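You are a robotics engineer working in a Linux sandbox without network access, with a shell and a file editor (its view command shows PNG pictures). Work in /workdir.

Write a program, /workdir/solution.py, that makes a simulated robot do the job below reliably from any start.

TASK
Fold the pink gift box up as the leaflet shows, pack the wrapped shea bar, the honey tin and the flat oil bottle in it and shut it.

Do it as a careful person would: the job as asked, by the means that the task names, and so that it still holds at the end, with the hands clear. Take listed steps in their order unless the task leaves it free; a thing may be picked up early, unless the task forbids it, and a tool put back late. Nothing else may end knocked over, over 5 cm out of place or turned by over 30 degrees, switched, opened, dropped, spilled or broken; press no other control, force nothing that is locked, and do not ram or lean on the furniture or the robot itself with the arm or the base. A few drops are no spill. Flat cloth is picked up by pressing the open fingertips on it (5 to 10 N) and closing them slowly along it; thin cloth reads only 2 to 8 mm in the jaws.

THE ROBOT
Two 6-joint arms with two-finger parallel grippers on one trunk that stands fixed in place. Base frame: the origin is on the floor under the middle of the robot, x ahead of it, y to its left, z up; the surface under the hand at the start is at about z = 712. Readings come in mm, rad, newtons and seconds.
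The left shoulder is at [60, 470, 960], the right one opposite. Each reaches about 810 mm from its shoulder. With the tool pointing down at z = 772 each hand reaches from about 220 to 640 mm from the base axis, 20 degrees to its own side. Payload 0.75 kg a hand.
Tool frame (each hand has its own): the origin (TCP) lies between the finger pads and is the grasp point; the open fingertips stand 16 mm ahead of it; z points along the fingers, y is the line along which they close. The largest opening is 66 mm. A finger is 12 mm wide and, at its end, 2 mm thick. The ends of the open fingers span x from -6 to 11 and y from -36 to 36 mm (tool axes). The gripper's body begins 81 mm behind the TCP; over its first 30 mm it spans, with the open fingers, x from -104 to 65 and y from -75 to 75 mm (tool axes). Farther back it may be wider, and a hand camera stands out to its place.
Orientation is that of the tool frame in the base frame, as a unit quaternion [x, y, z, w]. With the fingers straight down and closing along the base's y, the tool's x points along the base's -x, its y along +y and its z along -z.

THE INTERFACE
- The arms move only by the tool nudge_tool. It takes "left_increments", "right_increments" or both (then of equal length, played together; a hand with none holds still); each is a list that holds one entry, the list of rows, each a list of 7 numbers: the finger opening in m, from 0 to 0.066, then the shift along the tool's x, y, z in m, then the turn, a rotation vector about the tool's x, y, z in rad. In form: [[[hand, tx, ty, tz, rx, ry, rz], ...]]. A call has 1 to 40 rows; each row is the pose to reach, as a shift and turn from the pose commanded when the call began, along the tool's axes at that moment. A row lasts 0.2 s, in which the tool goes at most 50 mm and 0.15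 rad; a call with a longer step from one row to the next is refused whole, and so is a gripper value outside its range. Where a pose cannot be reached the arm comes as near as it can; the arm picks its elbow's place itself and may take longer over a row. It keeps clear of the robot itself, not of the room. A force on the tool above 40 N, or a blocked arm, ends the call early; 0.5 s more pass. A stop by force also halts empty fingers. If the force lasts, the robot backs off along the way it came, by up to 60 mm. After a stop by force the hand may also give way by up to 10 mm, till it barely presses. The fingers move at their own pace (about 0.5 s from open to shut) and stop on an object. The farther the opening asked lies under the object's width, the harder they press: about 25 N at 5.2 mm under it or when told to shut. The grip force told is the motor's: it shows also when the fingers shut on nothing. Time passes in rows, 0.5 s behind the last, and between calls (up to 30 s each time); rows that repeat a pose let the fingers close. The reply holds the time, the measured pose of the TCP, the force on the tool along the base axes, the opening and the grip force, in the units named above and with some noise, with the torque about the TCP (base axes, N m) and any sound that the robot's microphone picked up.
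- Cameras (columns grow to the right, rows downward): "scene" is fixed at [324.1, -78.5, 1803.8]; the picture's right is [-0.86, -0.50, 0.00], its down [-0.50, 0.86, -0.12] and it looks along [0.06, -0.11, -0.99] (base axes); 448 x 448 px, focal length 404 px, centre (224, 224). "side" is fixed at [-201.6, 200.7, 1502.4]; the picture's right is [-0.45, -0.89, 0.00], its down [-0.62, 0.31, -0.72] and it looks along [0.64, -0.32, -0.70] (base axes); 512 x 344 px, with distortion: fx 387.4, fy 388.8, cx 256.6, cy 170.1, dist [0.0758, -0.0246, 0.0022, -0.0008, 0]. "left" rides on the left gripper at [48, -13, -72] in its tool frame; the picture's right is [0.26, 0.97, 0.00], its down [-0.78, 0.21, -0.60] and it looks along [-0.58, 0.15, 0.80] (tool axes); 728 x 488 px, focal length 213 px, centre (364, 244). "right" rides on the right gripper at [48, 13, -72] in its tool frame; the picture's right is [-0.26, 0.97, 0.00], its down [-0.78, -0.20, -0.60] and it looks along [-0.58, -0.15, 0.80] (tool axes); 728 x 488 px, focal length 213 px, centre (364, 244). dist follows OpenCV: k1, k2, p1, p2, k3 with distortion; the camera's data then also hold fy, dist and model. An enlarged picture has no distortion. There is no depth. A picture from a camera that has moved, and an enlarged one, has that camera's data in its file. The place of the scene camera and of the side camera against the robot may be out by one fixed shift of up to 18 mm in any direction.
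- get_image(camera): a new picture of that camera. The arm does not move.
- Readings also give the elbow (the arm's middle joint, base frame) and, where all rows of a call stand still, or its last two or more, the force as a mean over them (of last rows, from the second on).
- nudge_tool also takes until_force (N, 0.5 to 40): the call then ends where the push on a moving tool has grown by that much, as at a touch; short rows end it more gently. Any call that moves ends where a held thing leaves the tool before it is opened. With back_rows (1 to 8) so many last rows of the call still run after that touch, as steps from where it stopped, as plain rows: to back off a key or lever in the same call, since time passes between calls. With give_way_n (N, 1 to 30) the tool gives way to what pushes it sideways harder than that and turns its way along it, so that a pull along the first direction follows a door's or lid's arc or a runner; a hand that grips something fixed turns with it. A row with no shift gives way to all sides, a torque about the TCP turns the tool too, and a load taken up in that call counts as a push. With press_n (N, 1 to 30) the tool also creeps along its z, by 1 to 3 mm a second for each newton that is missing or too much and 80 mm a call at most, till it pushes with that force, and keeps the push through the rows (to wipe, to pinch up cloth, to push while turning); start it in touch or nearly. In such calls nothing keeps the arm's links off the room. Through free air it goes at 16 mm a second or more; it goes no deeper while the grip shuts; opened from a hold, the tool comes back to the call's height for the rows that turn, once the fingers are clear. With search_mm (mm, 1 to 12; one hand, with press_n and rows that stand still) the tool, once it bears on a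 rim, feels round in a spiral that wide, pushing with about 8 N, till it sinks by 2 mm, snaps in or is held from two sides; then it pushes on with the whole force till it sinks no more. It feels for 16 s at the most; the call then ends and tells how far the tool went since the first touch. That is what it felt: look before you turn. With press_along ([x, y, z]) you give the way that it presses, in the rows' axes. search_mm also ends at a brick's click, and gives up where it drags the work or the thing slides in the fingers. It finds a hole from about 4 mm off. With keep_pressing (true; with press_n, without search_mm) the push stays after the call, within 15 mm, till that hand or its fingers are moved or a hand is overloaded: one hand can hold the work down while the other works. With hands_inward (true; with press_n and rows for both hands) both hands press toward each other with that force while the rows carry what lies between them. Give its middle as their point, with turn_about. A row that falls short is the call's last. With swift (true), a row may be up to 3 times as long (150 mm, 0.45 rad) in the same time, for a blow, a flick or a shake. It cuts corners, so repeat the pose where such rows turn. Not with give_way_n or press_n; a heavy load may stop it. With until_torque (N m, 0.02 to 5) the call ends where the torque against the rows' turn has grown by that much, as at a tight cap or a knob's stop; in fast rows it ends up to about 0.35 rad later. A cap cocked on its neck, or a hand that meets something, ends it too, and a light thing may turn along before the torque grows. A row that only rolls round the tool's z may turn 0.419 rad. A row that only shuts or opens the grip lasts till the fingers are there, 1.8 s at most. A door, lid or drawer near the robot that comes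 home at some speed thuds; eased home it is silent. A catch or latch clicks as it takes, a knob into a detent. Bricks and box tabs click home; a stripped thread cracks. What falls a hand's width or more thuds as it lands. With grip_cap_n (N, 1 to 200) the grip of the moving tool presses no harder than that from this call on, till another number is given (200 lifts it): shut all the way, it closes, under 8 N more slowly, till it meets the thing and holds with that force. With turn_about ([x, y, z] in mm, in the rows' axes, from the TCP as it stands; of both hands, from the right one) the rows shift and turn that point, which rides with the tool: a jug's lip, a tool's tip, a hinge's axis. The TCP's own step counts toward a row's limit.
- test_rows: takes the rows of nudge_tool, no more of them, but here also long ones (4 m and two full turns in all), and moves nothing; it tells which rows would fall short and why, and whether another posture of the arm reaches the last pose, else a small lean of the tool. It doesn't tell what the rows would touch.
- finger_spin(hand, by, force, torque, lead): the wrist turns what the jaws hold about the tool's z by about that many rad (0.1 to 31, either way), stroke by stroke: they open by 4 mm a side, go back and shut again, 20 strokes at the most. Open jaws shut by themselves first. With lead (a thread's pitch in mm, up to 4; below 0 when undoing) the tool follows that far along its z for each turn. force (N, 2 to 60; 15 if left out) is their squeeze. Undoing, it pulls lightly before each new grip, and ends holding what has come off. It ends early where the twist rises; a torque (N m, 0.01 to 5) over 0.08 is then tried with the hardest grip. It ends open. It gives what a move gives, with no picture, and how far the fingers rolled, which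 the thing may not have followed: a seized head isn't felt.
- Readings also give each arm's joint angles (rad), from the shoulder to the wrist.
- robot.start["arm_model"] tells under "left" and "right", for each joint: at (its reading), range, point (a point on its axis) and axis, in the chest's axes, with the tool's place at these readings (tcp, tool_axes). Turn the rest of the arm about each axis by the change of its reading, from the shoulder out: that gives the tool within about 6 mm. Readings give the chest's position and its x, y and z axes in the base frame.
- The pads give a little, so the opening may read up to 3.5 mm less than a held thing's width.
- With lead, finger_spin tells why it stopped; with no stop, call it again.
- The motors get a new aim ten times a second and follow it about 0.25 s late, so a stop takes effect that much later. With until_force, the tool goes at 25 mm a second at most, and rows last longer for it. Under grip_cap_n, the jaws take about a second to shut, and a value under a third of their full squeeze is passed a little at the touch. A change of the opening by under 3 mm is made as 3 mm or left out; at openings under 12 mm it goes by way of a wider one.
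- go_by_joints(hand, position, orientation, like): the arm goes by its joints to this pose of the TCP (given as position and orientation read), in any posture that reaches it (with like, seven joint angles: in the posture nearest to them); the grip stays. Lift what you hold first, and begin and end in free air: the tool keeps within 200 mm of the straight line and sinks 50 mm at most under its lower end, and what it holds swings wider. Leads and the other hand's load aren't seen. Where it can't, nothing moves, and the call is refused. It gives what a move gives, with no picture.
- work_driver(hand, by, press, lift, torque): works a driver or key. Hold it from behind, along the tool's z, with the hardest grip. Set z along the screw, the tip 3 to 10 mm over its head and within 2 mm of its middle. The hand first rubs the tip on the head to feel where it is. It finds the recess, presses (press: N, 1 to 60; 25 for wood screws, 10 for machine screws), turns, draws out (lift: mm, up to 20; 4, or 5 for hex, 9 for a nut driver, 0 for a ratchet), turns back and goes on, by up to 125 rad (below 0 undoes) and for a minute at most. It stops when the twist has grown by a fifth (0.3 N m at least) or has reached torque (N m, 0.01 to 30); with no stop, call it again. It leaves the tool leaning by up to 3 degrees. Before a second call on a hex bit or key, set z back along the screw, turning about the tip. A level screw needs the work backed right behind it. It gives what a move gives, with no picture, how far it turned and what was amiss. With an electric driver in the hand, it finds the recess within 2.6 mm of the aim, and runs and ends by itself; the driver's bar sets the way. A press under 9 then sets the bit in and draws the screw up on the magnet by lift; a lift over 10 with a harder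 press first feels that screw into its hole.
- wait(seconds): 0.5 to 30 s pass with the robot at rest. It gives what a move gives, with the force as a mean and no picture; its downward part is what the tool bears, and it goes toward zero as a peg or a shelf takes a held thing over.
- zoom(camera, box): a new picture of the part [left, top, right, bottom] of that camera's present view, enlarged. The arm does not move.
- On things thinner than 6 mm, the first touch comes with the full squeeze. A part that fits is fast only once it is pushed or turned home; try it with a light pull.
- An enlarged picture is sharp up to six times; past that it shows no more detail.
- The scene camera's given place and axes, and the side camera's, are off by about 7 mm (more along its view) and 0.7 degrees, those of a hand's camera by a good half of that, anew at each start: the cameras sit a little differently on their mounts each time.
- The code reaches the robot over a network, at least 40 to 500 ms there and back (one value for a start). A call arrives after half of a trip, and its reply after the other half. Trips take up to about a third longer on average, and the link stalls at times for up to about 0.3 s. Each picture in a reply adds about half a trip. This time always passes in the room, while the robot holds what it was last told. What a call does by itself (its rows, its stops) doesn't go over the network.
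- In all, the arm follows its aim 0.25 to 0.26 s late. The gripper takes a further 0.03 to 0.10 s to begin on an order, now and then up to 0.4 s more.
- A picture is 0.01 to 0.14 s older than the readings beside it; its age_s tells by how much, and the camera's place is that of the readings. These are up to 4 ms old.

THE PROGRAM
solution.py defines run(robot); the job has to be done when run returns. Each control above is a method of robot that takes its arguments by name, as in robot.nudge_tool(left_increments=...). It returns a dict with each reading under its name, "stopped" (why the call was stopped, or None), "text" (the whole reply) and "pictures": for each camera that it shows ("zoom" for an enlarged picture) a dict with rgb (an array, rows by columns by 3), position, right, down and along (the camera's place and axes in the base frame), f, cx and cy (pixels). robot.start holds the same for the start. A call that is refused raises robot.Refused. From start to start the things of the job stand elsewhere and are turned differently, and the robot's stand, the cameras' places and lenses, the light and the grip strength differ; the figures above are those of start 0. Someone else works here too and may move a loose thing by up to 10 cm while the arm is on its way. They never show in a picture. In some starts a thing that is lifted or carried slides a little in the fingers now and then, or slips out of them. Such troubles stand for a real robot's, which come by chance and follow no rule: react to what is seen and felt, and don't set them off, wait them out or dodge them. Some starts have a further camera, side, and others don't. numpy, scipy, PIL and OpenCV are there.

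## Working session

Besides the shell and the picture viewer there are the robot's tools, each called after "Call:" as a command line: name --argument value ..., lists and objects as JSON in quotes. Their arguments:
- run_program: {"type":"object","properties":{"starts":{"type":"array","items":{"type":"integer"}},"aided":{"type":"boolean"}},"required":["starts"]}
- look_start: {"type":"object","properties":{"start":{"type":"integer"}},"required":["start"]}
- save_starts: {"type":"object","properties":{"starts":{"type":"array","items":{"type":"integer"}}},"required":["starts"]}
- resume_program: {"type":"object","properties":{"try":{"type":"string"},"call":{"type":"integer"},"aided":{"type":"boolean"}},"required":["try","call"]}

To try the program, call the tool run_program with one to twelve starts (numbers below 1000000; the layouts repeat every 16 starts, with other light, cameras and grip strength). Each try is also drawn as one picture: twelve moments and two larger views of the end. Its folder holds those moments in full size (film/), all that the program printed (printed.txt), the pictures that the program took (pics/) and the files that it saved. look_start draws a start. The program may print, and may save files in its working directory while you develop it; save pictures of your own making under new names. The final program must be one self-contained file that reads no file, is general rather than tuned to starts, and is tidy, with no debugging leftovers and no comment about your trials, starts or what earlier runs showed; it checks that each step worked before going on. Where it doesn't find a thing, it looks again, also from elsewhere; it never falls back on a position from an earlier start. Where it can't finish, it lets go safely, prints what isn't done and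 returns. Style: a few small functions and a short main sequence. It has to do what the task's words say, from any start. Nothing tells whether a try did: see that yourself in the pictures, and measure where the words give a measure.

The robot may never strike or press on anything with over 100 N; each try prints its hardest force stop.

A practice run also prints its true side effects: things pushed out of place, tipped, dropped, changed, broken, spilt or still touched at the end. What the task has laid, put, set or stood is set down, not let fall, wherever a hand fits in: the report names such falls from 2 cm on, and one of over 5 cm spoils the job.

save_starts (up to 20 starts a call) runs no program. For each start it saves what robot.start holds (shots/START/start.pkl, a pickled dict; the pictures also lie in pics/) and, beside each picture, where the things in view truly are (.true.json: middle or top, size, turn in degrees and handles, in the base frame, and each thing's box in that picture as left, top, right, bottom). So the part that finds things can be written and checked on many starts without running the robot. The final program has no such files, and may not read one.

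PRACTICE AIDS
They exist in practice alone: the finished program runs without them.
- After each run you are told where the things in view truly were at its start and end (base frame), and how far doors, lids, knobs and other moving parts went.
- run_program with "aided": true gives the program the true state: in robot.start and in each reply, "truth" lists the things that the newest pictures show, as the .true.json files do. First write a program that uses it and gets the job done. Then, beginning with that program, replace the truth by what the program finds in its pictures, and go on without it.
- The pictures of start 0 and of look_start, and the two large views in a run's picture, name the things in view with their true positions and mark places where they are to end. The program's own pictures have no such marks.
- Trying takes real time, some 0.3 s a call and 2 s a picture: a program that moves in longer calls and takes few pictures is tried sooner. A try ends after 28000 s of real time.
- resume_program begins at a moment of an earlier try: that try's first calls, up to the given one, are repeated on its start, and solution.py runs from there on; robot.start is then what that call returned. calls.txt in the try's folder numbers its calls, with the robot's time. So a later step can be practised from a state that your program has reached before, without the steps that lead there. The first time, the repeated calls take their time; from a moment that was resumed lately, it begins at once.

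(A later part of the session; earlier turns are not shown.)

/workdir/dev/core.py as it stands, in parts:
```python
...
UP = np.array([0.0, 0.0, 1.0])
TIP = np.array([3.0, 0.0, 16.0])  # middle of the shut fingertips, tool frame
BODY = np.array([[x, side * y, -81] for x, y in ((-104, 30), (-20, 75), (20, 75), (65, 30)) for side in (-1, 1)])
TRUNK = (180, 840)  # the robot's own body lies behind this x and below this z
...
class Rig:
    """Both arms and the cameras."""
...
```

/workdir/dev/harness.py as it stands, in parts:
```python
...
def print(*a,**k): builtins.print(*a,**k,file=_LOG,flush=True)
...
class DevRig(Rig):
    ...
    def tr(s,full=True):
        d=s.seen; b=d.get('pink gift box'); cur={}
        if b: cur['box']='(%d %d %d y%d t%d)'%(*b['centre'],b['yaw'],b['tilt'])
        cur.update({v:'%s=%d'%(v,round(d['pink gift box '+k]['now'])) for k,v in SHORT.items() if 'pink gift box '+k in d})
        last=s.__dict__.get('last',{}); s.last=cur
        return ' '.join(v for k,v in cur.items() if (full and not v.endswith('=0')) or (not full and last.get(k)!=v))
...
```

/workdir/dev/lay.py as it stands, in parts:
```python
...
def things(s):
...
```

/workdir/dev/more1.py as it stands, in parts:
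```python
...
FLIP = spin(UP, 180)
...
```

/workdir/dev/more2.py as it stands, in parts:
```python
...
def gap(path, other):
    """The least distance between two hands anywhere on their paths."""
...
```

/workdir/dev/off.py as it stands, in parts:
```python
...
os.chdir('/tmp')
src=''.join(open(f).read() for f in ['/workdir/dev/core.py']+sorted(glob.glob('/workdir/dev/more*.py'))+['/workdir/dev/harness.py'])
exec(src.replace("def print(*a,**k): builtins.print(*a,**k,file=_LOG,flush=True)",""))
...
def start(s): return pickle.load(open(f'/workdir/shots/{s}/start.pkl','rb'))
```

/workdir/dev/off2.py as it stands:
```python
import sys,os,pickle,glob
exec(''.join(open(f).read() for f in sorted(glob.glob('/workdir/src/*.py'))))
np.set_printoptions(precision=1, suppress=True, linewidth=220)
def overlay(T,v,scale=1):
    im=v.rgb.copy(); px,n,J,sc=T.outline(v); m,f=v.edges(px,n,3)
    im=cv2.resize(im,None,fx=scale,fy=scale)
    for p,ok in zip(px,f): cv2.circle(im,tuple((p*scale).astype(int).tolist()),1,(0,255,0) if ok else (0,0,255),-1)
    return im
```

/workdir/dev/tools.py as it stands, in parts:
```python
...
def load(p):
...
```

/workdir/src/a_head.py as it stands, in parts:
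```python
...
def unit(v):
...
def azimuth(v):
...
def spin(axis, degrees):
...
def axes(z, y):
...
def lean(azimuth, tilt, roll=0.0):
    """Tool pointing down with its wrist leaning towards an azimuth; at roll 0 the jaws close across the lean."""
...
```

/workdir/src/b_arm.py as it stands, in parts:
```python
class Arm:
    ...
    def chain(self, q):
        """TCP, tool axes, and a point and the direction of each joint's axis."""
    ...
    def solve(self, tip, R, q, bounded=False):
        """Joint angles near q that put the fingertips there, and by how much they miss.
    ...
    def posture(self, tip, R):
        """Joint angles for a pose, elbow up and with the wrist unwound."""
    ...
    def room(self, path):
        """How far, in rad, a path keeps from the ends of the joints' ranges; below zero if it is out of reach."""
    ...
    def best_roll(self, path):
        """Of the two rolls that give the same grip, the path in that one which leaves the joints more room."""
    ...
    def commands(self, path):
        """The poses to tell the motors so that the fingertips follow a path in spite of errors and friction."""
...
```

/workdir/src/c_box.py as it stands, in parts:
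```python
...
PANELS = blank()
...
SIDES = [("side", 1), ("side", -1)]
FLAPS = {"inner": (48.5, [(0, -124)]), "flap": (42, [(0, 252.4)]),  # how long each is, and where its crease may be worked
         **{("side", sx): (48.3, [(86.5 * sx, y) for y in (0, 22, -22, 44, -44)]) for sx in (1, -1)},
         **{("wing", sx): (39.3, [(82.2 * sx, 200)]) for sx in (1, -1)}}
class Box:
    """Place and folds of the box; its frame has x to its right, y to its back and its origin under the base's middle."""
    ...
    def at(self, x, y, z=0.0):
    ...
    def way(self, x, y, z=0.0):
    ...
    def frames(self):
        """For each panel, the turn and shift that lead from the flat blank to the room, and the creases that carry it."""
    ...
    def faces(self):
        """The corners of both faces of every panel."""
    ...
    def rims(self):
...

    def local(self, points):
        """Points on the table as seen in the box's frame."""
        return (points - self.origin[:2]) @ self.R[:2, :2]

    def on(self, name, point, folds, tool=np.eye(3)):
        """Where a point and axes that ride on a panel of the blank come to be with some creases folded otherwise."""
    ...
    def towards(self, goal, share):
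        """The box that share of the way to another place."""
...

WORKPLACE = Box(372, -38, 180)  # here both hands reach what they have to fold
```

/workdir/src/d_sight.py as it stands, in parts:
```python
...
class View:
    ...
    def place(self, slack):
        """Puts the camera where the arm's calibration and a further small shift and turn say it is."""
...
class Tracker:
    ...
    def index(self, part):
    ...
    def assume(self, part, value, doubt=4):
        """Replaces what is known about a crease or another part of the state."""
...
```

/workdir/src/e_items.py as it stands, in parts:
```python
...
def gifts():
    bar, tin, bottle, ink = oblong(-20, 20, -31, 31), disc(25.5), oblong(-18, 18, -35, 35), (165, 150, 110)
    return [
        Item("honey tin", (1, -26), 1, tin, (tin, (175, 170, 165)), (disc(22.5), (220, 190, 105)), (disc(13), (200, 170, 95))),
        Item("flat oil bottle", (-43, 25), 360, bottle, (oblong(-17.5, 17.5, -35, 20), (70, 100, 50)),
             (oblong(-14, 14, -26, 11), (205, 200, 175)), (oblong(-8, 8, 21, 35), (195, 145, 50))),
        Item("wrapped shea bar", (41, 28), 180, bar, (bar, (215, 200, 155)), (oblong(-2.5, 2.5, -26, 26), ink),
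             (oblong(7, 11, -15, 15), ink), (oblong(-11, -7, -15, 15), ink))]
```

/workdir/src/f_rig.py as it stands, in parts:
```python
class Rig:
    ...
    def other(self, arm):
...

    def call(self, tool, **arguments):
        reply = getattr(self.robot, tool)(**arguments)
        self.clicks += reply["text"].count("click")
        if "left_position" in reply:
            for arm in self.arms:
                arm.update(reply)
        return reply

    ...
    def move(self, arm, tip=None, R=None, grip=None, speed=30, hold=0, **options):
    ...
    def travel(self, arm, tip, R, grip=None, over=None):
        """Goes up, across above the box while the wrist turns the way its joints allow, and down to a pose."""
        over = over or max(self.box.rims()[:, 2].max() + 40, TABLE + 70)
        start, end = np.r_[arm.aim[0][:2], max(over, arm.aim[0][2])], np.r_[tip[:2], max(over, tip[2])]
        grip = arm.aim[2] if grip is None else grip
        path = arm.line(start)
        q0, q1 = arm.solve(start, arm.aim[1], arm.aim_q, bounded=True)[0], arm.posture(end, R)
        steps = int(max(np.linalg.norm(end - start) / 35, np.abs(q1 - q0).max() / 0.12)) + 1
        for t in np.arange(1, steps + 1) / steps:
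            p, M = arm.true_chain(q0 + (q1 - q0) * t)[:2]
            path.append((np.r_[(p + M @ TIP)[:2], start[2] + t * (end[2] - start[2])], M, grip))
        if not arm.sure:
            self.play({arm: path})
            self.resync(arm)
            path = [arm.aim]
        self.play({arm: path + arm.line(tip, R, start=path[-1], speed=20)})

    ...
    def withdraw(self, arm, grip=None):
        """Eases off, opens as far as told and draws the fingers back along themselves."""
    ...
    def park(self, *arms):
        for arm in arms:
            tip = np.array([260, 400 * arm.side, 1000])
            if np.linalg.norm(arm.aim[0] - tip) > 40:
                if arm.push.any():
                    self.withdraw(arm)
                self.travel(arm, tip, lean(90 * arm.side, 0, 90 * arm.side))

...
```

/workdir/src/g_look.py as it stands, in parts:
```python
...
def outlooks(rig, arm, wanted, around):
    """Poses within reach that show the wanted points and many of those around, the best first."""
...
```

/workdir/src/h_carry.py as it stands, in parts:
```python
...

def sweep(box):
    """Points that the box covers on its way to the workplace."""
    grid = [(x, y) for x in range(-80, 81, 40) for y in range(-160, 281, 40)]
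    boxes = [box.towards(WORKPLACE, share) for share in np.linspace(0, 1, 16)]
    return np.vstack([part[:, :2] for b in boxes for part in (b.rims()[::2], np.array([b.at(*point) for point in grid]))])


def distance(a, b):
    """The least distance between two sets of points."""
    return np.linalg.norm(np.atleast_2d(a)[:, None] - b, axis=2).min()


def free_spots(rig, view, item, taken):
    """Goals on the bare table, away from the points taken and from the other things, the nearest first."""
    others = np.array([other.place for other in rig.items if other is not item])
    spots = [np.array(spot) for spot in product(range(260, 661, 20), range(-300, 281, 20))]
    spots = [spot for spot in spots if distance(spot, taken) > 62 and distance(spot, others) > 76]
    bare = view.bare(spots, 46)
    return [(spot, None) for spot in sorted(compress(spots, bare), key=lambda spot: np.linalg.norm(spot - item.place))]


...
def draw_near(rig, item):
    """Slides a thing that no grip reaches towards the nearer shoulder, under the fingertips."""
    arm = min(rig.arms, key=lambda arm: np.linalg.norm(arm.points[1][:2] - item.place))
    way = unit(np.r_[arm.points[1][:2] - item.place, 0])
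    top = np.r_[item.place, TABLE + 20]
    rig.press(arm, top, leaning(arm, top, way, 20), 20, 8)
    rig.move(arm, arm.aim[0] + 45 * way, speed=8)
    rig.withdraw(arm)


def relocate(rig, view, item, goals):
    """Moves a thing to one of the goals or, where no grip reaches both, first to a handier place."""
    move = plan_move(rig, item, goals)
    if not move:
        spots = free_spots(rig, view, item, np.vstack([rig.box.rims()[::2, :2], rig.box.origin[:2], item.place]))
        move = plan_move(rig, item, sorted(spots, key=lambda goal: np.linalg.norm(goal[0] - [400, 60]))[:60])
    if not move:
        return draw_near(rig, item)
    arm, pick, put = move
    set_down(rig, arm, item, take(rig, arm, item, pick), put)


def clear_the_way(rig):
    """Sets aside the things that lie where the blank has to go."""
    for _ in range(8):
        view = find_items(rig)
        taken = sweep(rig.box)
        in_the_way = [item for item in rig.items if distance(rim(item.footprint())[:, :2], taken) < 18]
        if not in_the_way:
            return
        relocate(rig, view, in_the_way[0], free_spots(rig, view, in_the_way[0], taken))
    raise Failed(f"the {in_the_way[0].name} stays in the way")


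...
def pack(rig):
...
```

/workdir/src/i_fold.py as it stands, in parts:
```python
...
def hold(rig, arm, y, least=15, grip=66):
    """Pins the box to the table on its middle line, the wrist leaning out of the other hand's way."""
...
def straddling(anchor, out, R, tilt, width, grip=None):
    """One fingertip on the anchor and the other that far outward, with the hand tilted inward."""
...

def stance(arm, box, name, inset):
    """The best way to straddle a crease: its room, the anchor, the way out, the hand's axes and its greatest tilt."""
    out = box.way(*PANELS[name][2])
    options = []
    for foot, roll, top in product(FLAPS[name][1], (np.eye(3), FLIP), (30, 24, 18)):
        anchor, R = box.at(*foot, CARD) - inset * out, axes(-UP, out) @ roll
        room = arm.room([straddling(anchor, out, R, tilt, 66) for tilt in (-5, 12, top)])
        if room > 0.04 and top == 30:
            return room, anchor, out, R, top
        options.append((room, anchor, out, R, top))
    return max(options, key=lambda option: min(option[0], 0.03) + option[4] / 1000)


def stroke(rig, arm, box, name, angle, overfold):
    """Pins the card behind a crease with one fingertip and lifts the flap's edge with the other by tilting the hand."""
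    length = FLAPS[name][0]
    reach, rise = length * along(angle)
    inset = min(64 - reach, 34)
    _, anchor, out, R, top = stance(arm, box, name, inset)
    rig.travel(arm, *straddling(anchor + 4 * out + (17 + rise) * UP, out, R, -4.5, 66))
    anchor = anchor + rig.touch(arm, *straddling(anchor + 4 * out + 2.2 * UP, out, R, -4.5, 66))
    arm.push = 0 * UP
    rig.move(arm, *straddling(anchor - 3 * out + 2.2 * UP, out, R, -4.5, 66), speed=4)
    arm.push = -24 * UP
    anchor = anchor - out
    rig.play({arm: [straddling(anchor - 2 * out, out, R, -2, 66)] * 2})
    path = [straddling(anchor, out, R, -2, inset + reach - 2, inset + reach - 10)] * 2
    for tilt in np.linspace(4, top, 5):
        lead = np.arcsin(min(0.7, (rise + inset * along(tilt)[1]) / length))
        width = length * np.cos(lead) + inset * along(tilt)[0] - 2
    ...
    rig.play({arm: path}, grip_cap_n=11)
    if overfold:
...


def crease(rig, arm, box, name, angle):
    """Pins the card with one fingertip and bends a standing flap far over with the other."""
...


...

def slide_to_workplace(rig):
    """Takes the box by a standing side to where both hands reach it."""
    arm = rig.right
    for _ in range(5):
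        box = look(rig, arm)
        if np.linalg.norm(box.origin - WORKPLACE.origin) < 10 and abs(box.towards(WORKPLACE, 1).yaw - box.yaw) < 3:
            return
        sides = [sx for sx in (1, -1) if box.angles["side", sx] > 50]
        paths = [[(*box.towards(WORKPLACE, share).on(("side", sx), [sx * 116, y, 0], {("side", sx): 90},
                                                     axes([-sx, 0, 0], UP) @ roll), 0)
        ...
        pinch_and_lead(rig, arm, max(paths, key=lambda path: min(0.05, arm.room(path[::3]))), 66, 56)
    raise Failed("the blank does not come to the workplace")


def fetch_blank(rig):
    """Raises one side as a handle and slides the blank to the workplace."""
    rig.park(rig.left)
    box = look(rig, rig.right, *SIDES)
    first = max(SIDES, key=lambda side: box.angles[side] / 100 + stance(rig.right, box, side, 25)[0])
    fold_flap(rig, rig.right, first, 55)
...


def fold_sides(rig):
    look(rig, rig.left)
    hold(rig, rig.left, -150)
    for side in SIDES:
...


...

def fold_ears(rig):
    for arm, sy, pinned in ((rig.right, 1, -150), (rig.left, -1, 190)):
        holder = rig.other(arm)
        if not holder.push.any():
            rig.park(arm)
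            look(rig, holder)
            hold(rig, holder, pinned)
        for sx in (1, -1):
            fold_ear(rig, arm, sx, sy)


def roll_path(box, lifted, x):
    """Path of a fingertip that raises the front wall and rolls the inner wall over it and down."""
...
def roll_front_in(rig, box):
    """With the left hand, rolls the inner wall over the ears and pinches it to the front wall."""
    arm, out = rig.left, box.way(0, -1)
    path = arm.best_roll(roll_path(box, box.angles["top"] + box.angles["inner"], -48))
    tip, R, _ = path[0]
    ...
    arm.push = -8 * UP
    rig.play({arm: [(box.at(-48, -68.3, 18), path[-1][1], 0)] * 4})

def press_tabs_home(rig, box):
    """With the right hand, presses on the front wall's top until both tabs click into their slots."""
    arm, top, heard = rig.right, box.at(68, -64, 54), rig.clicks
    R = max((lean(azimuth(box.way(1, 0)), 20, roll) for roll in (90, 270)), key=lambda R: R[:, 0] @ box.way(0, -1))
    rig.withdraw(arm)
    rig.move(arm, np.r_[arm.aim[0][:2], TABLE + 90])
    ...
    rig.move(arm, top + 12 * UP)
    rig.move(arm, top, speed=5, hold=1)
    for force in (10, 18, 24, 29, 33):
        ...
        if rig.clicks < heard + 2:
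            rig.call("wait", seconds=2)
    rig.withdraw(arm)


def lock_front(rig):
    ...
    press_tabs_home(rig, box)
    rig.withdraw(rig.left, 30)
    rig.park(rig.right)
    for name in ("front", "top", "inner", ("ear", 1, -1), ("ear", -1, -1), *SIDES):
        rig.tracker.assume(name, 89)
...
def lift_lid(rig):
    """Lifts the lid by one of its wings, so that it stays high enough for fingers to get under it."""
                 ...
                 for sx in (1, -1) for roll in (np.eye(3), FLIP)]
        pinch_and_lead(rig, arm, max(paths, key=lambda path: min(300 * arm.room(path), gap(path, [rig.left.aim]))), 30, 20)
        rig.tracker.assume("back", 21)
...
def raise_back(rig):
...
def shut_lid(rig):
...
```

```bash
cd /workdir; cat > dev/fake.py <<'E'
exec(open('/workdir/dev/off2.py').read())
sys.path.insert(0,'/workdir/dev')
from lay import things
import time
class Bot:
    def __init__(s,n): s.start=pickle.load(open(f'/workdir/shots/{n}/start.pkl','rb'))
class Fake(Rig):
    def __init__(s,n=15):
        Rig.__init__(s,Bot(n)); s.reset()
        for a in s.arms: a.sure=True
    def reset(s): s.worst={}; s.gap=999
    def call(s,*a,**k): pass
    def play(s,paths,**o):
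        for arm,path in paths.items():
            for pose in path:
                tip,R,_=pose
                q,miss=arm.solve(tip,R,arm.aim_q)
                body=tip+(BODY-TIP)@R.T
                r={'lo':(q-arm.range[:,0]).min(),'hi':(arm.range[:,1]-q).min(),'miss':1-miss,'trunk':np.maximum(body[:,0]-TRUNK[0],body[:,2]-TRUNK[1]).min()/100}
                k=min(r,key=r.get)
                if r[k]<s.worst.get(arm.name,(9,))[0]: s.worst[arm.name]=(round(r[k],2),k,int(np.argmin(np.minimum(q-arm.range[:,0],arm.range[:,1]-q))),np.round(tip).tolist(),sys._getframe(1).f_code.co_name)
                arm.commands([pose]); s.gap=min(s.gap,gap([pose],[s.other(arm).aim]))
            arm.aim=path[-1]; arm.q=arm.aim_q; arm.read=arm.chain(arm.q)[:2]; arm.width=arm.aim[2]
    def guarded(s,arm,path,rows=3): s.play({arm:path})
    def put(s,x,y,yaw,angles={}):
        s.tracker.state[42:45]=x,y,yaw
        for k,v in angles.items(): s.tracker.assume(k,v)
    def rep(s,name): print('%-16s gap %4.0f'%(name,s.gap),s.worst); s.reset()
def look(rig,arm,*loose):
    box=rig.box; faces=dict(zip(box.frames(),box.faces()[::2]))
    pose=next(outlooks(rig,arm,np.vstack([faces[n] for n in loose or ['base']]),box.rims()[::8]))
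    rig.travel(arm,*pose); return rig.box
E
cat > /tmp/t.py <<'E'
exec(open('/workdir/dev/fake.py').read())
W=[float(a) for a in sys.argv[1:4]]
g=Fake(); L,R=g.arms; g.put(*W); g.park(L,R); g.rep('park')
t=time.time()
look(g,L); hold(g,L,-150); g.rep('hold')
print(time.time()-t)
for side in SIDES:
    for a in (0,15,26): g.put(*W,{side:a}); b=look(g,R,side); stroke(g,R,b,side,a,a>19); g.rep(f'stroke{side[1]} {a}')
    g.put(*W,{side:62}); b=look(g,R,side); crease(g,R,b,side,62); g.rep('crease'); g.put(*W,{side:85})
fold_ears(g); g.rep('ears')
try:
    for a in (0,9,16): g.put(*W,{'inner':a}); b=look(g,L,'inner'); stroke(g,L,b,'inner',a,False); g.rep('inner')
    g.put(*W,{'inner':26}); g.park(L); g.withdraw(R); look(g,R); hold(g,R,35,least=35,grip=12); g.rep('hold')
    roll_front_in(g,g.box); g.rep('roll'); press_tabs_home(g,g.box); g.rep('tabs'); g.withdraw(L,30); g.park(R)
    g.put(*W,{'inner':90,'top':90,'front':90}); look(g,L); hold(g,L,0); g.rep('hold')
    for n in (('wing',1),('wing',-1),'flap'):
        for a in (0,21): g.put(*W,{n:a}); b=look(g,R,n); stroke(g,R,b,n,a,a>19); g.rep(f'stroke{n} {a}')
        g.put(*W,{n:62}); b=look(g,R,n); crease(g,R,b,n,62); g.rep('crease'); g.put(*W,{n:90})
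    lift_lid(g); g.rep('lift'); raise_back(g); g.rep('raise'); shut_lid(g); g.rep('shut')
finally: print(time.time()-t)
E
python3 /tmp/t.py 372 -38 180
```

```text
park             gap  137 {'left': (np.float64(0.21), 'lo', 5, [260.0, 400.0, 1000.0], 'travel'), 'right': (np.float64(0.21), 'lo', 5, [260.0, -400.0, 1000.0], 'travel')}
hold             gap  248 {'left': (np.float64(0.21), 'lo', 5, [260.0, 400.0, 1000.0], 'travel')}
0.29351806640625
stroke1 0        gap    2 {'right': (np.float64(0.02), 'trunk', 1, [264.0, -38.0, 715.0], 'move')}
stroke1 15       gap    1 {'right': (np.float64(0.04), 'trunk', 1, [266.0, -38.0, 715.0], 'move')}
stroke1 26       gap   -5 {'right': (np.float64(0.07), 'trunk', 1, [269.0, -38.0, 715.0], 'move')}
crease           gap   -7 {'right': (np.float64(0.06), 'hi', 1, [317.0, -38.0, 720.0], 'crease')}
stroke-1 0       gap   38 {'right': (np.float64(0.03), 'hi', 1, [480.0, -82.0, 715.0], 'move')}
stroke-1 15      gap   91 {'right': (np.float64(0.04), 'hi', 1, [478.0, -82.0, 715.0], 'move')}
stroke-1 26      gap   38 {'right': (np.float64(0.03), 'hi', 1, [475.0, -82.0, 715.0], 'move')}
crease           gap   37 {'right': (np.float64(0.16), 'hi', 1, [453.0, -82.0, 715.0], 'move')}
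ears             gap   60 {'right': (np.float64(0.18), 'trunk', 5, [281.0, -139.0, 763.0], 'guarded'), 'left': (np.float64(-6.9), 'miss', 1, [443.0, 2.0, 746.0], 'pinch_and_lead')}
inner            gap  142 {'left': (np.float64(0.02), 'hi', 1, [372.0, 92.0, 729.0], 'stroke')}
inner            gap  141 {'left': (np.float64(0.01), 'hi', 1, [372.0, 91.0, 729.0], 'stroke')}
inner            gap  140 {'left': (np.float64(-0.0), 'hi', 1, [372.0, 89.0, 728.0], 'stroke')}
hold             gap  142 {'left': (np.float64(0.06), 'hi', 1, [372.0, 82.0, 780.0], 'travel'), 'right': (np.float64(0.23), 'lo', 4, [372.0, -228.0, 715.0], 'move')}
roll             gap   39 {'left': (np.float64(0.12), 'hi', 1, [420.0, 30.0, 730.0], 'roll_front_in')}
tabs             gap   23 {'right': (np.float64(-0.02), 'hi', 5, [304.0, -38.0, 792.0], 'move')}
hold             gap   22 {'left': (np.float64(0.12), 'hi', 1, [420.0, 30.0, 730.0], 'move'), 'right': (np.float64(0.0), 'hi', 5, [294.0, 26.0, 803.0], 'travel')}
stroke('wing', 1) 0 gap   45 {'right': (np.float64(0.15), 'trunk', 4, [278.0, -238.0, 748.0], 'travel')}
stroke('wing', 1) 21 gap   43 {'right': (np.float64(0.16), 'lo', 4, [280.0, -238.0, 715.0], 'move')}
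crease           gap   43 {'right': (np.float64(0.26), 'lo', 4, [294.0, -238.0, 715.0], 'crease')}
stroke('wing', -1) 0 gap   45 {'right': (np.float64(0.12), 'lo', 4, [453.0, -238.0, 730.0], 'stroke')}
stroke('wing', -1) 21 gap   43 {'right': (np.float64(0.12), 'lo', 4, [447.0, -238.0, 728.0], 'stroke')}
crease           gap   43 {'right': (np.float64(0.13), 'lo', 4, [433.0, -238.0, 730.0], 'crease')}
strokeflap 0     gap   72 {'right': (np.float64(0.18), 'lo', 5, [372.0, -305.0, 715.0], 'move')}
strokeflap 21    gap   71 {'right': (np.float64(0.15), 'hi', 5, [321.0, -330.0, 986.0], 'travel')}
crease           gap   54 {'right': (np.float64(0.13), 'hi', 5, [322.0, -324.0, 994.0], 'travel')}
lift             gap   58 {'right': (np.float64(0.33), 'hi', 1, [454.0, -156.0, 823.0], 'pinch_and_lead')}
raise            gap   86 {'right': (np.float64(0.37), 'lo', 4, [266.0, -270.0, 982.0], 'travel'), 'left': (np.float64(0.17), 'hi', 1, [372.0, -38.0, 715.0], 'move')}
shut             gap   44 {'right': (np.float64(0.29), 'lo', 4, [372.0, -13.0, 759.0], 'move'), 'left': (np.float64(0.21), 'lo', 5, [260.0, 400.0, 1000.0], 'travel')}
14.727166175842285
```

```bash
cd /workdir; python3 - <<'E'
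p='src/c_box.py'; s=open(p).read()
s=s.replace('''WORKPLACE = Box(372, -38, 180)  # here both hands reach what they have to fold''','''SIDE_PLACE = Box(385, -105, 180)  # here the right hand reaches both sides
WORKPLACE = Box(360, -24, 180)  # here both hands reach all the rest''')
open(p,'w').write(s)
p='src/h_carry.py'; s=open(p).read()
a=s.index('def sweep('); b=s.index('def distance(')
s=s[:a]+'''def sweep(box):
    """Points that the box covers on its way to the workplace, and where a finger comes at its front."""
    raised = Box(*SIDE_PLACE.origin[:2], SIDE_PLACE.yaw, {**box.angles, **dict.fromkeys(SIDES, 80)})
    boxes = [box.towards(SIDE_PLACE, share) for share in np.linspace(0, 1, 16)]
    boxes += [raised.towards(WORKPLACE, share) for share in (0.5, 1)]
    return np.vstack([b.cover() for b in boxes] + [WORKPLACE.at(x, -200)[:2] for x in (-48, 0)])


'''+s[b:]
s=s.replace("np.vstack([rig.box.rims()[::2, :2], rig.box.origin[:2], item.place])","np.vstack([rig.box.cover(), item.place])")
s=s.replace("taken) < 18]","taken) < 22]").replace("distance(spot, taken) > 62","distance(spot, taken) > 68")
open(p,'w').write(s)
p='src/c_box.py'; s=open(p).read()
s=s.replace('''    def local(self, points):''','''    def cover(self):
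        """Points of the table that lie under the box."""
        middles = [face.mean(0) for face in self.faces()[::2]]
        return np.vstack([self.rims()[::2], middles])[:, :2]

    def local(self, points):''')
open(p,'w').write(s)
p='src/i_fold.py'; s=open(p).read()
a=s.index('def stance('); b=s.index('def stroke(')
s=s[:a]+'''def stance(rig, arm, name, inset):
    """The best way to straddle a crease: its leeway, the anchor, the way out, the hand's axes and its greatest tilt."""
    box, options = rig.box, []
    out = box.way(*PANELS[name][2])
    for top, foot, roll in product((30, 24, 18), FLAPS[name][1], (np.eye(3), FLIP)):
        anchor, R = box.at(*foot, CARD) - inset * out, axes(-UP, out) @ roll
        leeway = rig.leeway(arm, [straddling(anchor, out, R, tilt, 66) for tilt in (-5, 12, top)])
        options.append((leeway, anchor, out, R, top))
        if leeway > 0.05:
            break
    return max(options, key=lambda option: min(option[0], 0.05) + option[4] / 1000)


'''+s[b:]
s=s.replace('stance(arm, box, name, inset)','stance(rig, arm, name, inset)').replace('stance(rig.right, box, side, 25)','stance(rig, rig.right, side, 25)')
s=s.replace('def stroke(rig, arm, box, name,','def stroke(rig, arm, name,').replace('def crease(rig, arm, box, name,','def crease(rig, arm, name,')
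s=s.replace('stroke(rig, arm, box, name,','stroke(rig, arm, name,').replace('crease(rig, arm, box, name,','crease(rig, arm, name,')
s=s.replace('''def slide_to_workplace(rig):
    """Takes the box by a standing side to where both hands reach it."""
    arm = rig.right
''','''def slide(rig, place):
    """Takes the box by a standing side and slides it to a place."""
    arm = rig.right
    rig.park(rig.left)
''')
s=s.replace("np.linalg.norm(box.origin - WORKPLACE.origin) < 10 and abs(box.towards(WORKPLACE, 1).yaw","np.linalg.norm(box.origin - place.origin) < 10 and abs(box.towards(place, 1).yaw")
s=s.replace("box.towards(WORKPLACE, share).on(","box.towards(place, share).on(").replace("the blank does not come to the workplace","the blank does not come to its place")
s=s.replace('''    """Raises one side as a handle and slides the blank to the workplace."""''','''    """Raises one side as a handle and slides the blank within reach of both hands."""''')
s=s.replace('    slide_to_workplace(rig)\n','    slide(rig, SIDE_PLACE)\n')
s=s.replace('''def fold_sides(rig):
    look(rig, rig.left)''','''def fold_sides(rig):
    rig.park(rig.right)
    look(rig, rig.left)''')
s=s.replace('''def fold_ears(rig):
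    for arm, sy, pinned in ((rig.right, 1, -150), (rig.left, -1, 190)):
        holder = rig.other(arm)
        if not holder.push.any():
            rig.park(arm)
            look(rig, holder)
            hold(rig, holder, pinned)
''','''def fold_ears(rig):
    slide(rig, WORKPLACE)
    for arm, sy, pinned in ((rig.right, 1, -150), (rig.left, -1, 190)):
        rig.park(arm)
        look(rig, rig.other(arm))
        hold(rig, rig.other(arm), pinned)
''')
s=s.replace('''    R = max((lean(azimuth(box.way(1, 0)), 20, roll) for roll in (90, 270)), key=lambda R: R[:, 0] @ box.way(0, -1))
''','''    R = max((lean(azimuth(box.way(1, 0)), 20, roll) for roll in range(0, 360, 5)),
            key=lambda R: min(rig.leeway(arm, [(top, R, 0)]), 0.2))
''')
s=s.replace("max(paths, key=lambda path: min(300 * arm.room(path), gap(path, [rig.left.aim])))","max(paths, key=lambda path: rig.leeway(arm, path))")
open(p,'w').write(s)
p='src/f_rig.py'; s=open(p).read()
s=s.replace('''    def call(self, tool''','''    def leeway(self, arm, path):
        """How well a path keeps within the arm's reach and clear of the other hand; below zero if it does not."""
        return min(arm.room(path), (gap(path, [self.other(arm).aim]) - 15) / 300)

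    def call(self, tool''')
s=s.replace('''                if arm.push.any():
                    self.withdraw(arm)
                self.travel(arm, tip, lean''','''                self.travel(arm, tip, lean''')
s=s.replace('''        over = over or max(''','''        if arm.push.any():
            self.withdraw(arm)
        over = over or max(''')
open(p,'w').write(s)
E
cat > /tmp/t.py <<'E'
exec(open('/workdir/dev/fake.py').read())
g=Fake(); L,R=g.arms; W=385,-105,180; g.put(*W); g.park(L,R); g.rep('park')
t=time.time()
if len(sys.argv)<4:
  look(g,L); hold(g,L,-150); g.rep('hold')
  for side in SIDES:
    for a in (0,26): g.put(*W,{side:a}); b=look(g,R,side); stroke(g,R,side,a,a>19); g.rep(f'stroke{side[1]} {a}')
    g.put(*W,{side:62}); b=look(g,R,side); crease(g,R,side,62); g.rep('crease'); g.put(*W,{side:85})
  sys.exit()
W=[float(a) for a in sys.argv[1:4]]; WORKPLACE=Box(*W); g.put(*W,dict.fromkeys(SIDES,85))
fold_ears(g); g.rep('ears')
try:
    for a in (0,16): g.put(*W,{'inner':a}); b=look(g,L,'inner'); stroke(g,L,'inner',a,False); g.rep('inner')
    g.put(*W,{'inner':26}); g.park(L); g.withdraw(R); look(g,R); hold(g,R,35,least=35,grip=12); g.rep('hold')
    roll_front_in(g,g.box); g.rep('roll'); press_tabs_home(g,g.box); g.rep('tabs'); g.withdraw(L,30); g.park(R)
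    g.put(*W,{'inner':90,'top':90,'front':90}); look(g,L); hold(g,L,0); g.rep('hold')
    for n in (('wing',1),('wing',-1),'flap'):
        for a in (0,21): g.put(*W,{n:a}); b=look(g,R,n); stroke(g,R,n,a,a>19)
        g.put(*W,{n:62}); b=look(g,R,n); crease(g,R,n,62); g.rep(str(n)); g.put(*W,{n:90})
    lift_lid(g); g.rep('lift'); raise_back(g); g.rep('raise'); shut_lid(g); g.rep('shut')
finally: print(time.time()-t)
E
sed -i "s/(round(r\[k\],2),k/(float(round(r[k],2)),k/" dev/fake.py
python3 /tmp/t.py;  python3 /tmp/t.py 360 -24 180
```

```text
park             gap  137 {'left': (0.21, 'lo', 5, [260.0, 400.0, 1000.0], 'travel'), 'right': (0.21, 'lo', 5, [260.0, -400.0, 1000.0], 'travel')}
hold             gap  237 {'left': (0.21, 'lo', 5, [260.0, 400.0, 1000.0], 'travel')}
stroke1 0        gap   46 {'right': (0.15, 'trunk', 5, [277.0, -105.0, 715.0], 'move')}
stroke1 26       gap   42 {'right': (0.2, 'trunk', 5, [282.0, -105.0, 715.0], 'move')}
crease           gap   39 {'right': (0.22, 'hi', 1, [330.0, -105.0, 720.0], 'crease')}
stroke-1 0       gap   42 {'right': (0.16, 'hi', 1, [493.0, -149.0, 715.0], 'move')}
stroke-1 26      gap   38 {'right': (0.18, 'hi', 1, [488.0, -149.0, 715.0], 'move')}
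crease           gap   37 {'right': (0.26, 'lo', 4, [440.0, -149.0, 720.0], 'crease')}
park             gap  137 {'left': (0.21, 'lo', 5, [260.0, 400.0, 1000.0], 'travel'), 'right': (0.21, 'lo', 5, [260.0, -400.0, 1000.0], 'travel')}
ears             gap   60 {'right': (0.07, 'trunk', 5, [270.0, -125.0, 754.0], 'guarded'), 'left': (-0.01, 'hi', 1, [431.0, 16.0, 746.0], 'pinch_and_lead')}
inner            gap  142 {'left': (0.11, 'hi', 1, [360.0, 106.0, 729.0], 'stroke')}
inner            gap  140 {'left': (0.09, 'hi', 1, [360.0, 103.0, 728.0], 'stroke')}
hold             gap  142 {'left': (0.16, 'hi', 1, [360.0, 96.0, 780.0], 'travel'), 'right': (0.21, 'lo', 4, [360.0, -214.0, 715.0], 'move')}
roll             gap   39 {'left': (0.2, 'hi', 1, [408.0, 44.0, 730.0], 'roll_front_in')}
tabs             gap    8 {'right': (0.09, 'trunk', 1, [286.0, 40.0, 780.0], 'move')}
hold             gap   -6 {'left': (0.2, 'hi', 1, [408.0, 44.0, 730.0], 'move'), 'right': (0.21, 'lo', 5, [260.0, -400.0, 1000.0], 'travel')}
('wing', 1)      gap   43 {'right': (0.03, 'trunk', 4, [266.0, -224.0, 748.0], 'travel')}
('wing', -1)     gap   43 {'right': (0.15, 'lo', 4, [435.0, -224.0, 730.0], 'crease')}
flap             gap   54 {'right': (0.23, 'lo', 5, [360.0, -291.0, 715.0], 'move')}
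lift             gap   58 {'right': (0.33, 'hi', 1, [442.0, -142.0, 823.0], 'pinch_and_lead')}
raise            gap   90 {'right': (0.37, 'lo', 4, [360.0, -26.0, 831.0], 'raise_back'), 'left': (0.21, 'lo', 5, [260.0, 400.0, 1000.0], 'travel')}
shut             gap   44 {'right': (0.27, 'lo', 4, [360.0, 1.0, 759.0], 'move'), 'left': (0.21, 'lo', 5, [260.0, 400.0, 1000.0], 'travel')}
6.7204835414886475
```

```bash
cd /workdir; cat > /tmp/t2.py <<'E'
exec(open('/workdir/dev/fake.py').read())
g=Fake(); L,R=g.arms; W=360,-24,180; g.put(*W,{'inner':26,**dict.fromkeys(SIDES,85)}); g.park(L,R)
hold(g,R,35,least=35,grip=12); print(R.aim[1].round(2).tolist(), np.degrees(R.aim_q))
b=g.box
for x in(-48,-56):
  path=L.best_roll(roll_path(b,26,x)); L.aim=(b.at(x,-68.3,18),path[-1][1],0); print('left x axis',L.aim[1][:,0],L.room(path),gap(path,[R.aim]))
  top=b.at(68,-64,54)
  for az in (180,200,220):
    for t in (20,28):
        o=[]
        for roll in range(0,360,15):
            M=lean(az,t,roll); p=[(top,M,0),(top+12*UP,M,0)]
            if R.room(p)>-0.05 and gap(p,[L.aim])>10: o.append('%d:%.2f/%.0f(q5 %.0f)'%(roll,R.room(p),gap(p,[L.aim]),np.degrees(R.posture(top,M)[5])))
        print(az,t,*o)
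E
python3 /tmp/t2.py
```

```text
[[-0.0, 1.0, 0.0], [0.82, -0.0, 0.57], [0.57, 0.0, -0.82]] [ 43.5  42.8 103.6  73.4  25.8  67.5]
left x axis [-1.  0.  0.] 0.201773417606104 38.1164545128737
180 20 0:0.21/12(q5 84) 15:0.15/18(q5 99) 30:0.14/32(q5 114) 45:0.18/29(q5 129) 60:0.10/25(q5 144) 75:0.07/23(q5 159) 90:-0.03/24(q5 174) 105:0.02/26(q5 -171) 120:0.04/30(q5 -156) 240:0.04/28(q5 -36) 255:0.05/25(q5 -21) 270:0.08/23(q5 -6) 285:0.07/24(q5 9) 300:0.10/26(q5 24) 315:0.18/31(q5 39) 330:0.14/29(q5 54) 345:0.15/16(q5 69)
180 28 0:0.12/31(q5 93) 15:0.07/37(q5 108) 30:0.06/43(q5 123) 45:0.09/38(q5 138) 60:0.02/35(q5 153) 75:-0.01/33(q5 168) 105:-0.03/36(q5 -161) 120:-0.04/39(q5 -146) 240:-0.04/38(q5 -27) 255:-0.03/35(q5 -12) 270:0.00/33(q5 3) 285:-0.01/34(q5 18) 300:0.02/36(q5 33) 315:0.09/40(q5 48) 330:0.06/45(q5 63) 345:0.07/35(q5 78)
200 20 0:0.16/14(q5 64) 15:0.19/11(q5 79) 30:0.18/17(q5 94) 45:0.16/30(q5 109) 60:0.17/28(q5 124) 75:0.14/25(q5 139) 90:0.09/23(q5 154) 105:0.06/23(q5 170) 135:0.07/29(q5 -160) 150:-0.05/34(q5 -145) 255:-0.02/28(q5 -40) 270:0.07/24(q5 -26) 285:0.08/23(q5 -11) 300:0.08/23(q5 4) 315:0.09/25(q5 19) 330:0.15/29(q5 34) 345:0.17/27(q5 49)
200 28 0:0.08/32(q5 77) 15:0.11/29(q5 92) 30:0.10/36(q5 107) 45:0.07/42(q5 122) 60:0.09/37(q5 137) 75:0.06/34(q5 153) 90:0.01/32(q5 168) 120:-0.00/35(q5 -162) 135:-0.01/38(q5 -147) 270:-0.01/34(q5 -13) 285:-0.00/32(q5 2) 300:0.00/32(q5 17) 315:0.01/35(q5 32) 330:0.07/39(q5 47) 345:0.09/43(q5 62)
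220 20 0:0.23/22(q5 39) 45:0.25/10(q5 84) 60:0.21/24(q5 99) 75:0.21/26(q5 114) 90:0.22/22(q5 130) 105:0.15/20(q5 145) 120:0.12/20(q5 160) 135:-0.04/22(q5 175) 150:0.04/26(q5 -170) 165:0.06/31(q5 -155) 255:-0.02/31(q5 -65) 270:0.07/25(q5 -50) 285:0.12/22(q5 -35) 300:0.11/20(q5 -20) 315:0.13/20(q5 -5) 330:0.13/22(q5 10) 345:0.17/26(q5 24)
220 28 0:0.16/35(q5 54) 15:0.13/24(q5 69) 30:0.14/22(q5 84) 45:0.19/28(q5 99) 60:0.14/39(q5 114) 75:0.13/34(q5 129) 90:0.15/30(q5 144) 105:0.08/28(q5 159) 120:-0.03/28(q5 175) 135:0.02/31(q5 -170) 150:0.04/35(q5 -155) 165:0.01/40(q5 -140) 270:-0.02/33(q5 -35) 285:0.05/30(q5 -21) 300:0.04/28(q5 -6) 315:0.07/28(q5 9) 330:0.06/31(q5 24) 345:0.09/35(q5 39)
left x axis [-1.  0.  0.] 0.1811144849083175 42.92413143034695
180 20 0:0.21/20(q5 84) 15:0.15/26(q5 99) 30:0.14/39(q5 114) 45:0.18/37(q5 129) 60:0.10/33(q5 144) 75:0.07/31(q5 159) 90:-0.03/32(q5 174) 105:0.02/34(q5 -171) 120:0.04/38(q5 -156) 240:0.04/36(q5 -36) 255:0.05/33(q5 -21) 270:0.08/31(q5 -6) 285:0.07/32(q5 9) 300:0.10/34(q5 24) 315:0.18/38(q5 39) 330:0.14/36(q5 54) 345:0.15/24(q5 69)
180 28 0:0.12/39(q5 93) 15:0.07/44(q5 108) 30:0.06/51(q5 123) 45:0.09/46(q5 138) 60:0.02/43(q5 153) 75:-0.01/41(q5 168) 105:-0.03/43(q5 -161) 120:-0.04/47(q5 -146) 240:-0.04/46(q5 -27) 255:-0.03/43(q5 -12) 270:0.00/41(q5 3) 285:-0.01/41(q5 18) 300:0.02/44(q5 33) 315:0.09/48(q5 48) 330:0.06/52(q5 63) 345:0.07/43(q5 78)
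200 20 0:0.16/22(q5 64) 15:0.19/18(q5 79) 30:0.18/24(q5 94) 45:0.16/37(q5 109) 60:0.17/36(q5 124) 75:0.14/33(q5 139) 90:0.09/31(q5 154) 105:0.06/31(q5 170) 135:0.07/37(q5 -160) 150:-0.05/42(q5 -145) 255:-0.02/36(q5 -40) 270:0.07/32(q5 -26) 285:0.08/31(q5 -11) 300:0.08/31(q5 4) 315:0.09/33(q5 19) 330:0.15/37(q5 34) 345:0.17/35(q5 49)
200 28 0:0.08/40(q5 77) 15:0.11/37(q5 92) 30:0.10/43(q5 107) 45:0.07/50(q5 122) 60:0.09/45(q5 137) 75:0.06/42(q5 153) 90:0.01/40(q5 168) 120:-0.00/42(q5 -162) 135:-0.01/46(q5 -147) 270:-0.01/42(q5 -13) 285:-0.00/40(q5 2) 300:0.00/40(q5 17) 315:0.01/42(q5 32) 330:0.07/46(q5 47) 345:0.09/50(q5 62)
220 20 0:0.23/29(q5 39) 15:0.20/17(q5 54) 30:0.22/12(q5 69) 45:0.25/17(q5 84) 60:0.21/30(q5 99) 75:0.21/34(q5 114) 90:0.22/30(q5 130) 105:0.15/28(q5 145) 120:0.12/27(q5 160) 135:-0.04/29(q5 175) 150:0.04/33(q5 -170) 165:0.06/38(q5 -155) 255:-0.02/39(q5 -65) 270:0.07/33(q5 -50) 285:0.12/30(q5 -35) 300:0.11/27(q5 -20) 315:0.13/27(q5 -5) 330:0.13/30(q5 10) 345:0.17/34(q5 24)
220 28 0:0.16/43(q5 54) 15:0.13/32(q5 69) 30:0.14/30(q5 84) 45:0.19/35(q5 99) 60:0.14/46(q5 114) 75:0.13/42(q5 129) 90:0.15/38(q5 144) 105:0.08/36(q5 159) 120:-0.03/36(q5 175) 135:0.02/38(q5 -170) 150:0.04/42(q5 -155) 165:0.01/47(q5 -140) 270:-0.02/41(q5 -35) 285:0.05/38(q5 -21) 300:0.04/36(q5 -6) 315:0.07/36(q5 9) 330:0.06/38(q5 24) 345:0.09/42(q5 39)
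```

```bash
cd /workdir; python3 - <<'E'
p='src/i_fold.py'; s=open(p).read()
a=s.index('    R = max((lean(azimuth(box.way(1, 0)), 20, roll)'); b=s.index('    rig.move(arm, top, speed=5, hold=1)')
s=s[:a]+'''    rig.withdraw(arm)
    rig.move(arm, box.at(0, 60, 85), grip=0)
    rig.move(arm, box.at(68, 40, 85), lean(azimuth(box.way(1, 0)), 20, 270))
    rig.move(arm, top + 14 * UP)
'''+s[b:]
s=s.replace('''            rig.call("wait", seconds=2)
    rig.withdraw(arm)
''','''            rig.call("wait", seconds=2)
    rig.withdraw(arm)
    rig.move(arm, box.at(68, 60, 100))
''')
s=s.replace('''    rig.withdraw(rig.left, 30)
    rig.park(rig.right)
''','''    rig.park(rig.right)
    rig.withdraw(rig.left, 30)
''')
s=s.replace('box.angles["inner"], -48))','box.angles["inner"], -54))').replace('box.at(-48, -68.3, 18)','box.at(-54, -68.3, 18)')
s=s.replace('''    rig.park(rig.left)
    rig.withdraw(rig.right)
    look(rig, rig.right)
    hold(rig, rig.right, 35''','''    rig.park(rig.left)
    look(rig, rig.right)
    hold(rig, rig.right, 35''')
open(p,'w').write(s)
p='src/h_carry.py'; s=open(p).read()
s=s.replace("for x in (-48, 0)]","for x in (-54, 0)]")
open(p,'w').write(s)
E
sed -i 's/g.withdraw(L,30); g.park(R)/g.park(R); g.withdraw(L,30)/' /tmp/t.py; python3 /tmp/t.py 362 -24 180 | sed -n 4,8p
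cat > /tmp/t3.py <<'E'
exec(open('/workdir/dev/fake.py').read())
class V:
    def __init__(s,T):
        s.pts=[]
        for n,t in T.items():
            if 'size' in t and not n.startswith('pink') and n not in('honey tin','flat oil bottle','wrapped shea bar'):
                a,b=t['size'][:2]; s.pts.append(np.array([(x,y) for x in np.linspace(-a/2,a/2,15) for y in np.linspace(-b/2,b/2,15)])@spin(UP,t.get('yaw',0))[:2,:2].T+t['centre'][:2])
        s.pts=np.vstack(s.pts)
    def bare(s,spots,r): return [distance(p,s.pts)>r for p in spots]
def take(rig,arm,item,pose): print('   ',arm.name,item.name[-6:],item.place,'tilt %.0f'%np.degrees(np.arccos(-pose[1][2,2])),end=' '); return pose
def set_down(rig,arm,item,held,pose):
    item.place=(pose[0]-6*pose[1][:,2])[:2]; item.yaw+=azimuth(pose[1][:,1])-azimuth(held[1][:,1]); print('->',item.place,'tilt %.0f'%np.degrees(np.arccos(-pose[1][2,2])),'%.1fs'%(time.time()-rig.t)); rig.t=time.time()
def draw_near(rig,item):
    arm=min(rig.arms,key=lambda arm:np.linalg.norm(arm.points[1][:2]-item.place)); print('    DRAG',item.name,item.place,'%.1fs'%(time.time()-rig.t)); rig.t=time.time(); item.place=item.place+45*unit(arm.points[1][:2]-item.place)
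def look(rig,*a): return rig.box
for n in map(int,sys.argv[1:]):
    T=things(n); g=Fake(n); b=T['pink gift box']; g.put(*b['centre'][:2],b['yaw']); print(n, 'stance',[round(stance(g,g.right,s,15)[0],2) for s in SIDES]); g.t=time.time()
    for it in g.items: t=T[it.name]; it.place=np.array(t['centre'][:2]); it.yaw=t['yaw']+(90 if t['size'][0]>t['size'][1] else 0)
    v=V(T); find_items=lambda rig:v
    try:
        clear_the_way(g); print('  pack'); g.put(*WORKPLACE.origin[:2],180,{**dict.fromkeys(CREASES,88),'back':38,'lid':5}); pack(g)
    except Failed as e: print('FAILED',e)
E
python3 /tmp/t3.py 0 1 2 3 4 5 6 7 > /tmp/a.txt & python3 /tmp/t3.py 8 9 10 11 12 13 14 15 > /tmp/b.txt; wait; cat /tmp/a.txt /tmp/b.txt
```

```text
inner            gap  140 {'left': (0.09, 'hi', 1, [362.0, 103.0, 728.0], 'stroke')}
hold             gap  142 {'left': (0.16, 'hi', 1, [362.0, 96.0, 780.0], 'travel'), 'right': (0.22, 'lo', 4, [362.0, -214.0, 715.0], 'move')}
roll             gap   42 {'left': (0.18, 'hi', 1, [416.0, 44.0, 730.0], 'roll_front_in')}
tabs             gap   29 {'right': (-2.77, 'hi', 3, [296.0, -65.0, 797.0], 'move')}
hold             gap   99 {'right': (-1.03, 'lo', 4, [294.0, -84.0, 812.0], 'travel'), 'left': (0.18, 'hi', 1, [416.0, 44.0, 730.0], 'move')}
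0 stance [np.float64(-0.38), np.float64(0.22)]
    left ey tin [344.  89.] tilt 0 -> [520. 120.] tilt 0 0.4s
    left bottle [454.  18.] tilt 8 -> [500. 200.] tilt 0 0.5s
  pack
    left ey tin [520. 120.] tilt 0 -> [359.   2.] tilt 0 0.2s
    right ea bar [585. -80.] tilt 28 -> [360. 120.] tilt 29 0.2s
    left ea bar [360. 120.] tilt 0 -> [319. -52.] tilt 0 0.0s
    left bottle [500. 200.] tilt 10 -> [403. -49.] tilt 13 0.0s
1 stance [np.float64(0.06), np.float64(0.08)]
    left ey tin [327.  35.] tilt 0 -> [500. 180.] tilt 0 0.5s
    left bottle [465.  92.] tilt 0 -> [540. 100.] tilt 8 0.4s
    right ea bar [492. -30.] tilt 20 -> [ 600. -100.] tilt 21 1.7s
  pack
    left bottle [540. 100.] tilt 13 -> [403. -49.] tilt 13 0.1s
    left ey tin [500. 180.] tilt 0 -> [359.   2.] tilt 0 0.1s
    right ea bar [ 600. -100.] tilt 28 -> [360. 120.] tilt 29 0.4s
    left ea bar [360. 120.] tilt 0 -> [319. -52.] tilt 0 0.0s
2 stance [np.float64(0.06), np.float64(-67.6)]
    left ey tin [280. 159.] tilt 0 -> [280. 220.] tilt 0 0.4s
    left bottle [364. 183.] tilt 0 -> [360. 260.] tilt 0 0.3s
    left ea bar [518. 186.] tilt 0 -> [520. 220.] tilt 0 0.3s
  pack
    left ey tin [280. 220.] tilt 0 -> [359.   2.] tilt 0 0.2s
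    left bottle [360. 260.] tilt 10 -> [403. -49.] tilt 13 0.0s
    left ea bar [520. 220.] tilt 0 -> [319. -52.] tilt 0 0.0s
3 stance [np.float64(-0.14), np.float64(0.11)]
    left ey tin [335. 146.] tilt 0 -> [500. 180.] tilt 0 0.4s
    left bottle [488. 104.] tilt 0 -> [560. 120.] tilt 8 0.4s
  pack
    DRAG wrapped shea bar [573.  36.] 0.2s
    DRAG wrapped shea bar [538.6  65.1] 0.1s
    left ea bar [504.3  94.1] tilt 0 -> [319. -52.] tilt 0 0.0s
    left bottle [560. 120.] tilt 13 -> [403. -49.] tilt 13 0.1s
    left ey tin [500. 180.] tilt 0 -> [359.   2.] tilt 0 0.1s
4 stance [np.float64(0.23), np.float64(-28.25)]
8 stance [np.float64(0.17), np.float64(0.2)]
    left bottle [327.  31.] tilt 0 -> [520. 120.] tilt 0 0.5s
    left ea bar [472.  17.] tilt 10 -> [500. 200.] tilt 10 0.6s
  pack
    left bottle [520. 120.] tilt 10 -> [403. -49.] tilt 13 0.1s
    left ea bar [500. 200.] tilt 0 -> [319. -52.] tilt 0 0.0s
    left ey tin [606. 204.] tilt 8 -> [359.   2.] tilt 0 0.1s
9 stance [np.float64(-0.09), np.float64(0.29)]
    right ey tin [547. -70.] tilt 13 -> [ 600. -160.] tilt 13 0.7s
    left ea bar [330. 143.] tilt 0 -> [500. 180.] tilt 0 0.3s
  pack
    left ea bar [500. 180.] tilt 0 -> [319. -52.] tilt 0 0.1s
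    DRAG flat oil bottle [590.  99.] 0.1s
    left bottle [553.1 124.8] tilt 13 -> [403. -49.] tilt 13 0.1s
    right ey tin [ 600. -160.] tilt 13 -> [359.   2.] tilt 13 0.2s
10 stance [np.float64(0.26), np.float64(-8.2)]
    left ey tin [233.  59.] tilt 10 -> [500. 180.] tilt 10 0.7s
    left ea bar [380. 120.] tilt 0 -> [520. 260.] tilt 0 0.3s
  pack
    left bottle [577.  61.] tilt 37 -> [400. 120.] tilt 36 0.2s
    left bottle [400. 120.] tilt 10 -> [403. -49.] tilt 13 0.0s
    left ey tin [500. 180.] tilt 0 -> [359.   2.] tilt 0 0.1s
    left ea bar [520. 260.] tilt 0 -> [319. -52.] tilt 0 0.0s
11 stance [np.float64(0.38), np.float64(0.14)]
    left ey tin [364. 112.] tilt 0 -> [500. 180.] tilt 0 0.4s
    left bottle [506.  66.] tilt 13 -> [560. 100.] tilt 13 0.5s
    left ea bar [250.  22.] tilt 0 -> [500. 260.] tilt 0 0.4s
  pack
    left bottle [560. 100.] tilt 13 -> [403. -49.] tilt 13 0.1s
    left ey tin [500. 180.] tilt 0 -> [359.   2.] tilt 0 0.1s
    left ea bar [500. 260.] tilt 0 -> [319. -52.] tilt 0 0.0s
12 stance [np.float64(-0.26), np.float64(0.36)]
    left ey tin [326. 203.] tilt 0 -> [300. 220.] tilt 0 0.4s
  pack
    left ey tin [300. 220.] tilt 0 -> [359.   2.] tilt 0 0.2s
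    left bottle [518. 197.] tilt 10 -> [403. -49.] tilt 13 0.0s
    DRAG wrapped shea bar [629. 103.] 0.1s
    DRAG wrapped shea bar [591.2 127.4] 0.2s
    left ea bar [553.4 151.8] tilt 8 -> [319. -52.] tilt 0 0.0s
13 stance [np.float64(0.11), np.float64(0.05)]
    left ey tin [468.  29.] tilt 8 -> [560. 180.] tilt 0 0.6s
    left bottle [499. 124.] tilt 0 -> [560. 260.] tilt 0 0.4s
  pack
    left ea bar [593.  91.] tilt 37 -> [400. 120.] tilt 36 0.2s
    left ea bar [400. 120.] tilt 0 -> [319. -52.] tilt 0 0.0s
    left ey tin [560. 180.] tilt 0 -> [359.   2.] tilt 0 0.1s
    left bottle [560. 260.] tilt 10 -> [403. -49.] tilt 13 0.0s
14 stance [np.float64(0.2), np.float64(0.14)]Traceback (most recent call last):
  File "/tmp/t3.py", line 19, in <module>
    v=V(T); find_items=lambda rig:v
  File "/tmp/t3.py", line 8, in __init__
    s.pts=np.vstack(s.pts)
          ~~~~~~~~~^^^^^^^
    return _nx.concatenate(arrs, 0, dtype=dtype, casting=casting)
           ~~~~~~~~~~~~~~~^^^^^^^^^^^^^^^^^^^^^^^^^^^^^^^^^^^^^^^
ValueError: need at least one array to concatenate
Traceback (most recent call last):
  File "/tmp/t3.py", line 19, in <module>
    v=V(T); find_items=lambda rig:v
  File "/tmp/t3.py", line 8, in __init__
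    s.pts=np.vstack(s.pts)
          ~~~~~~~~~^^^^^^^
ValueError: need at least one array to concatenate
```

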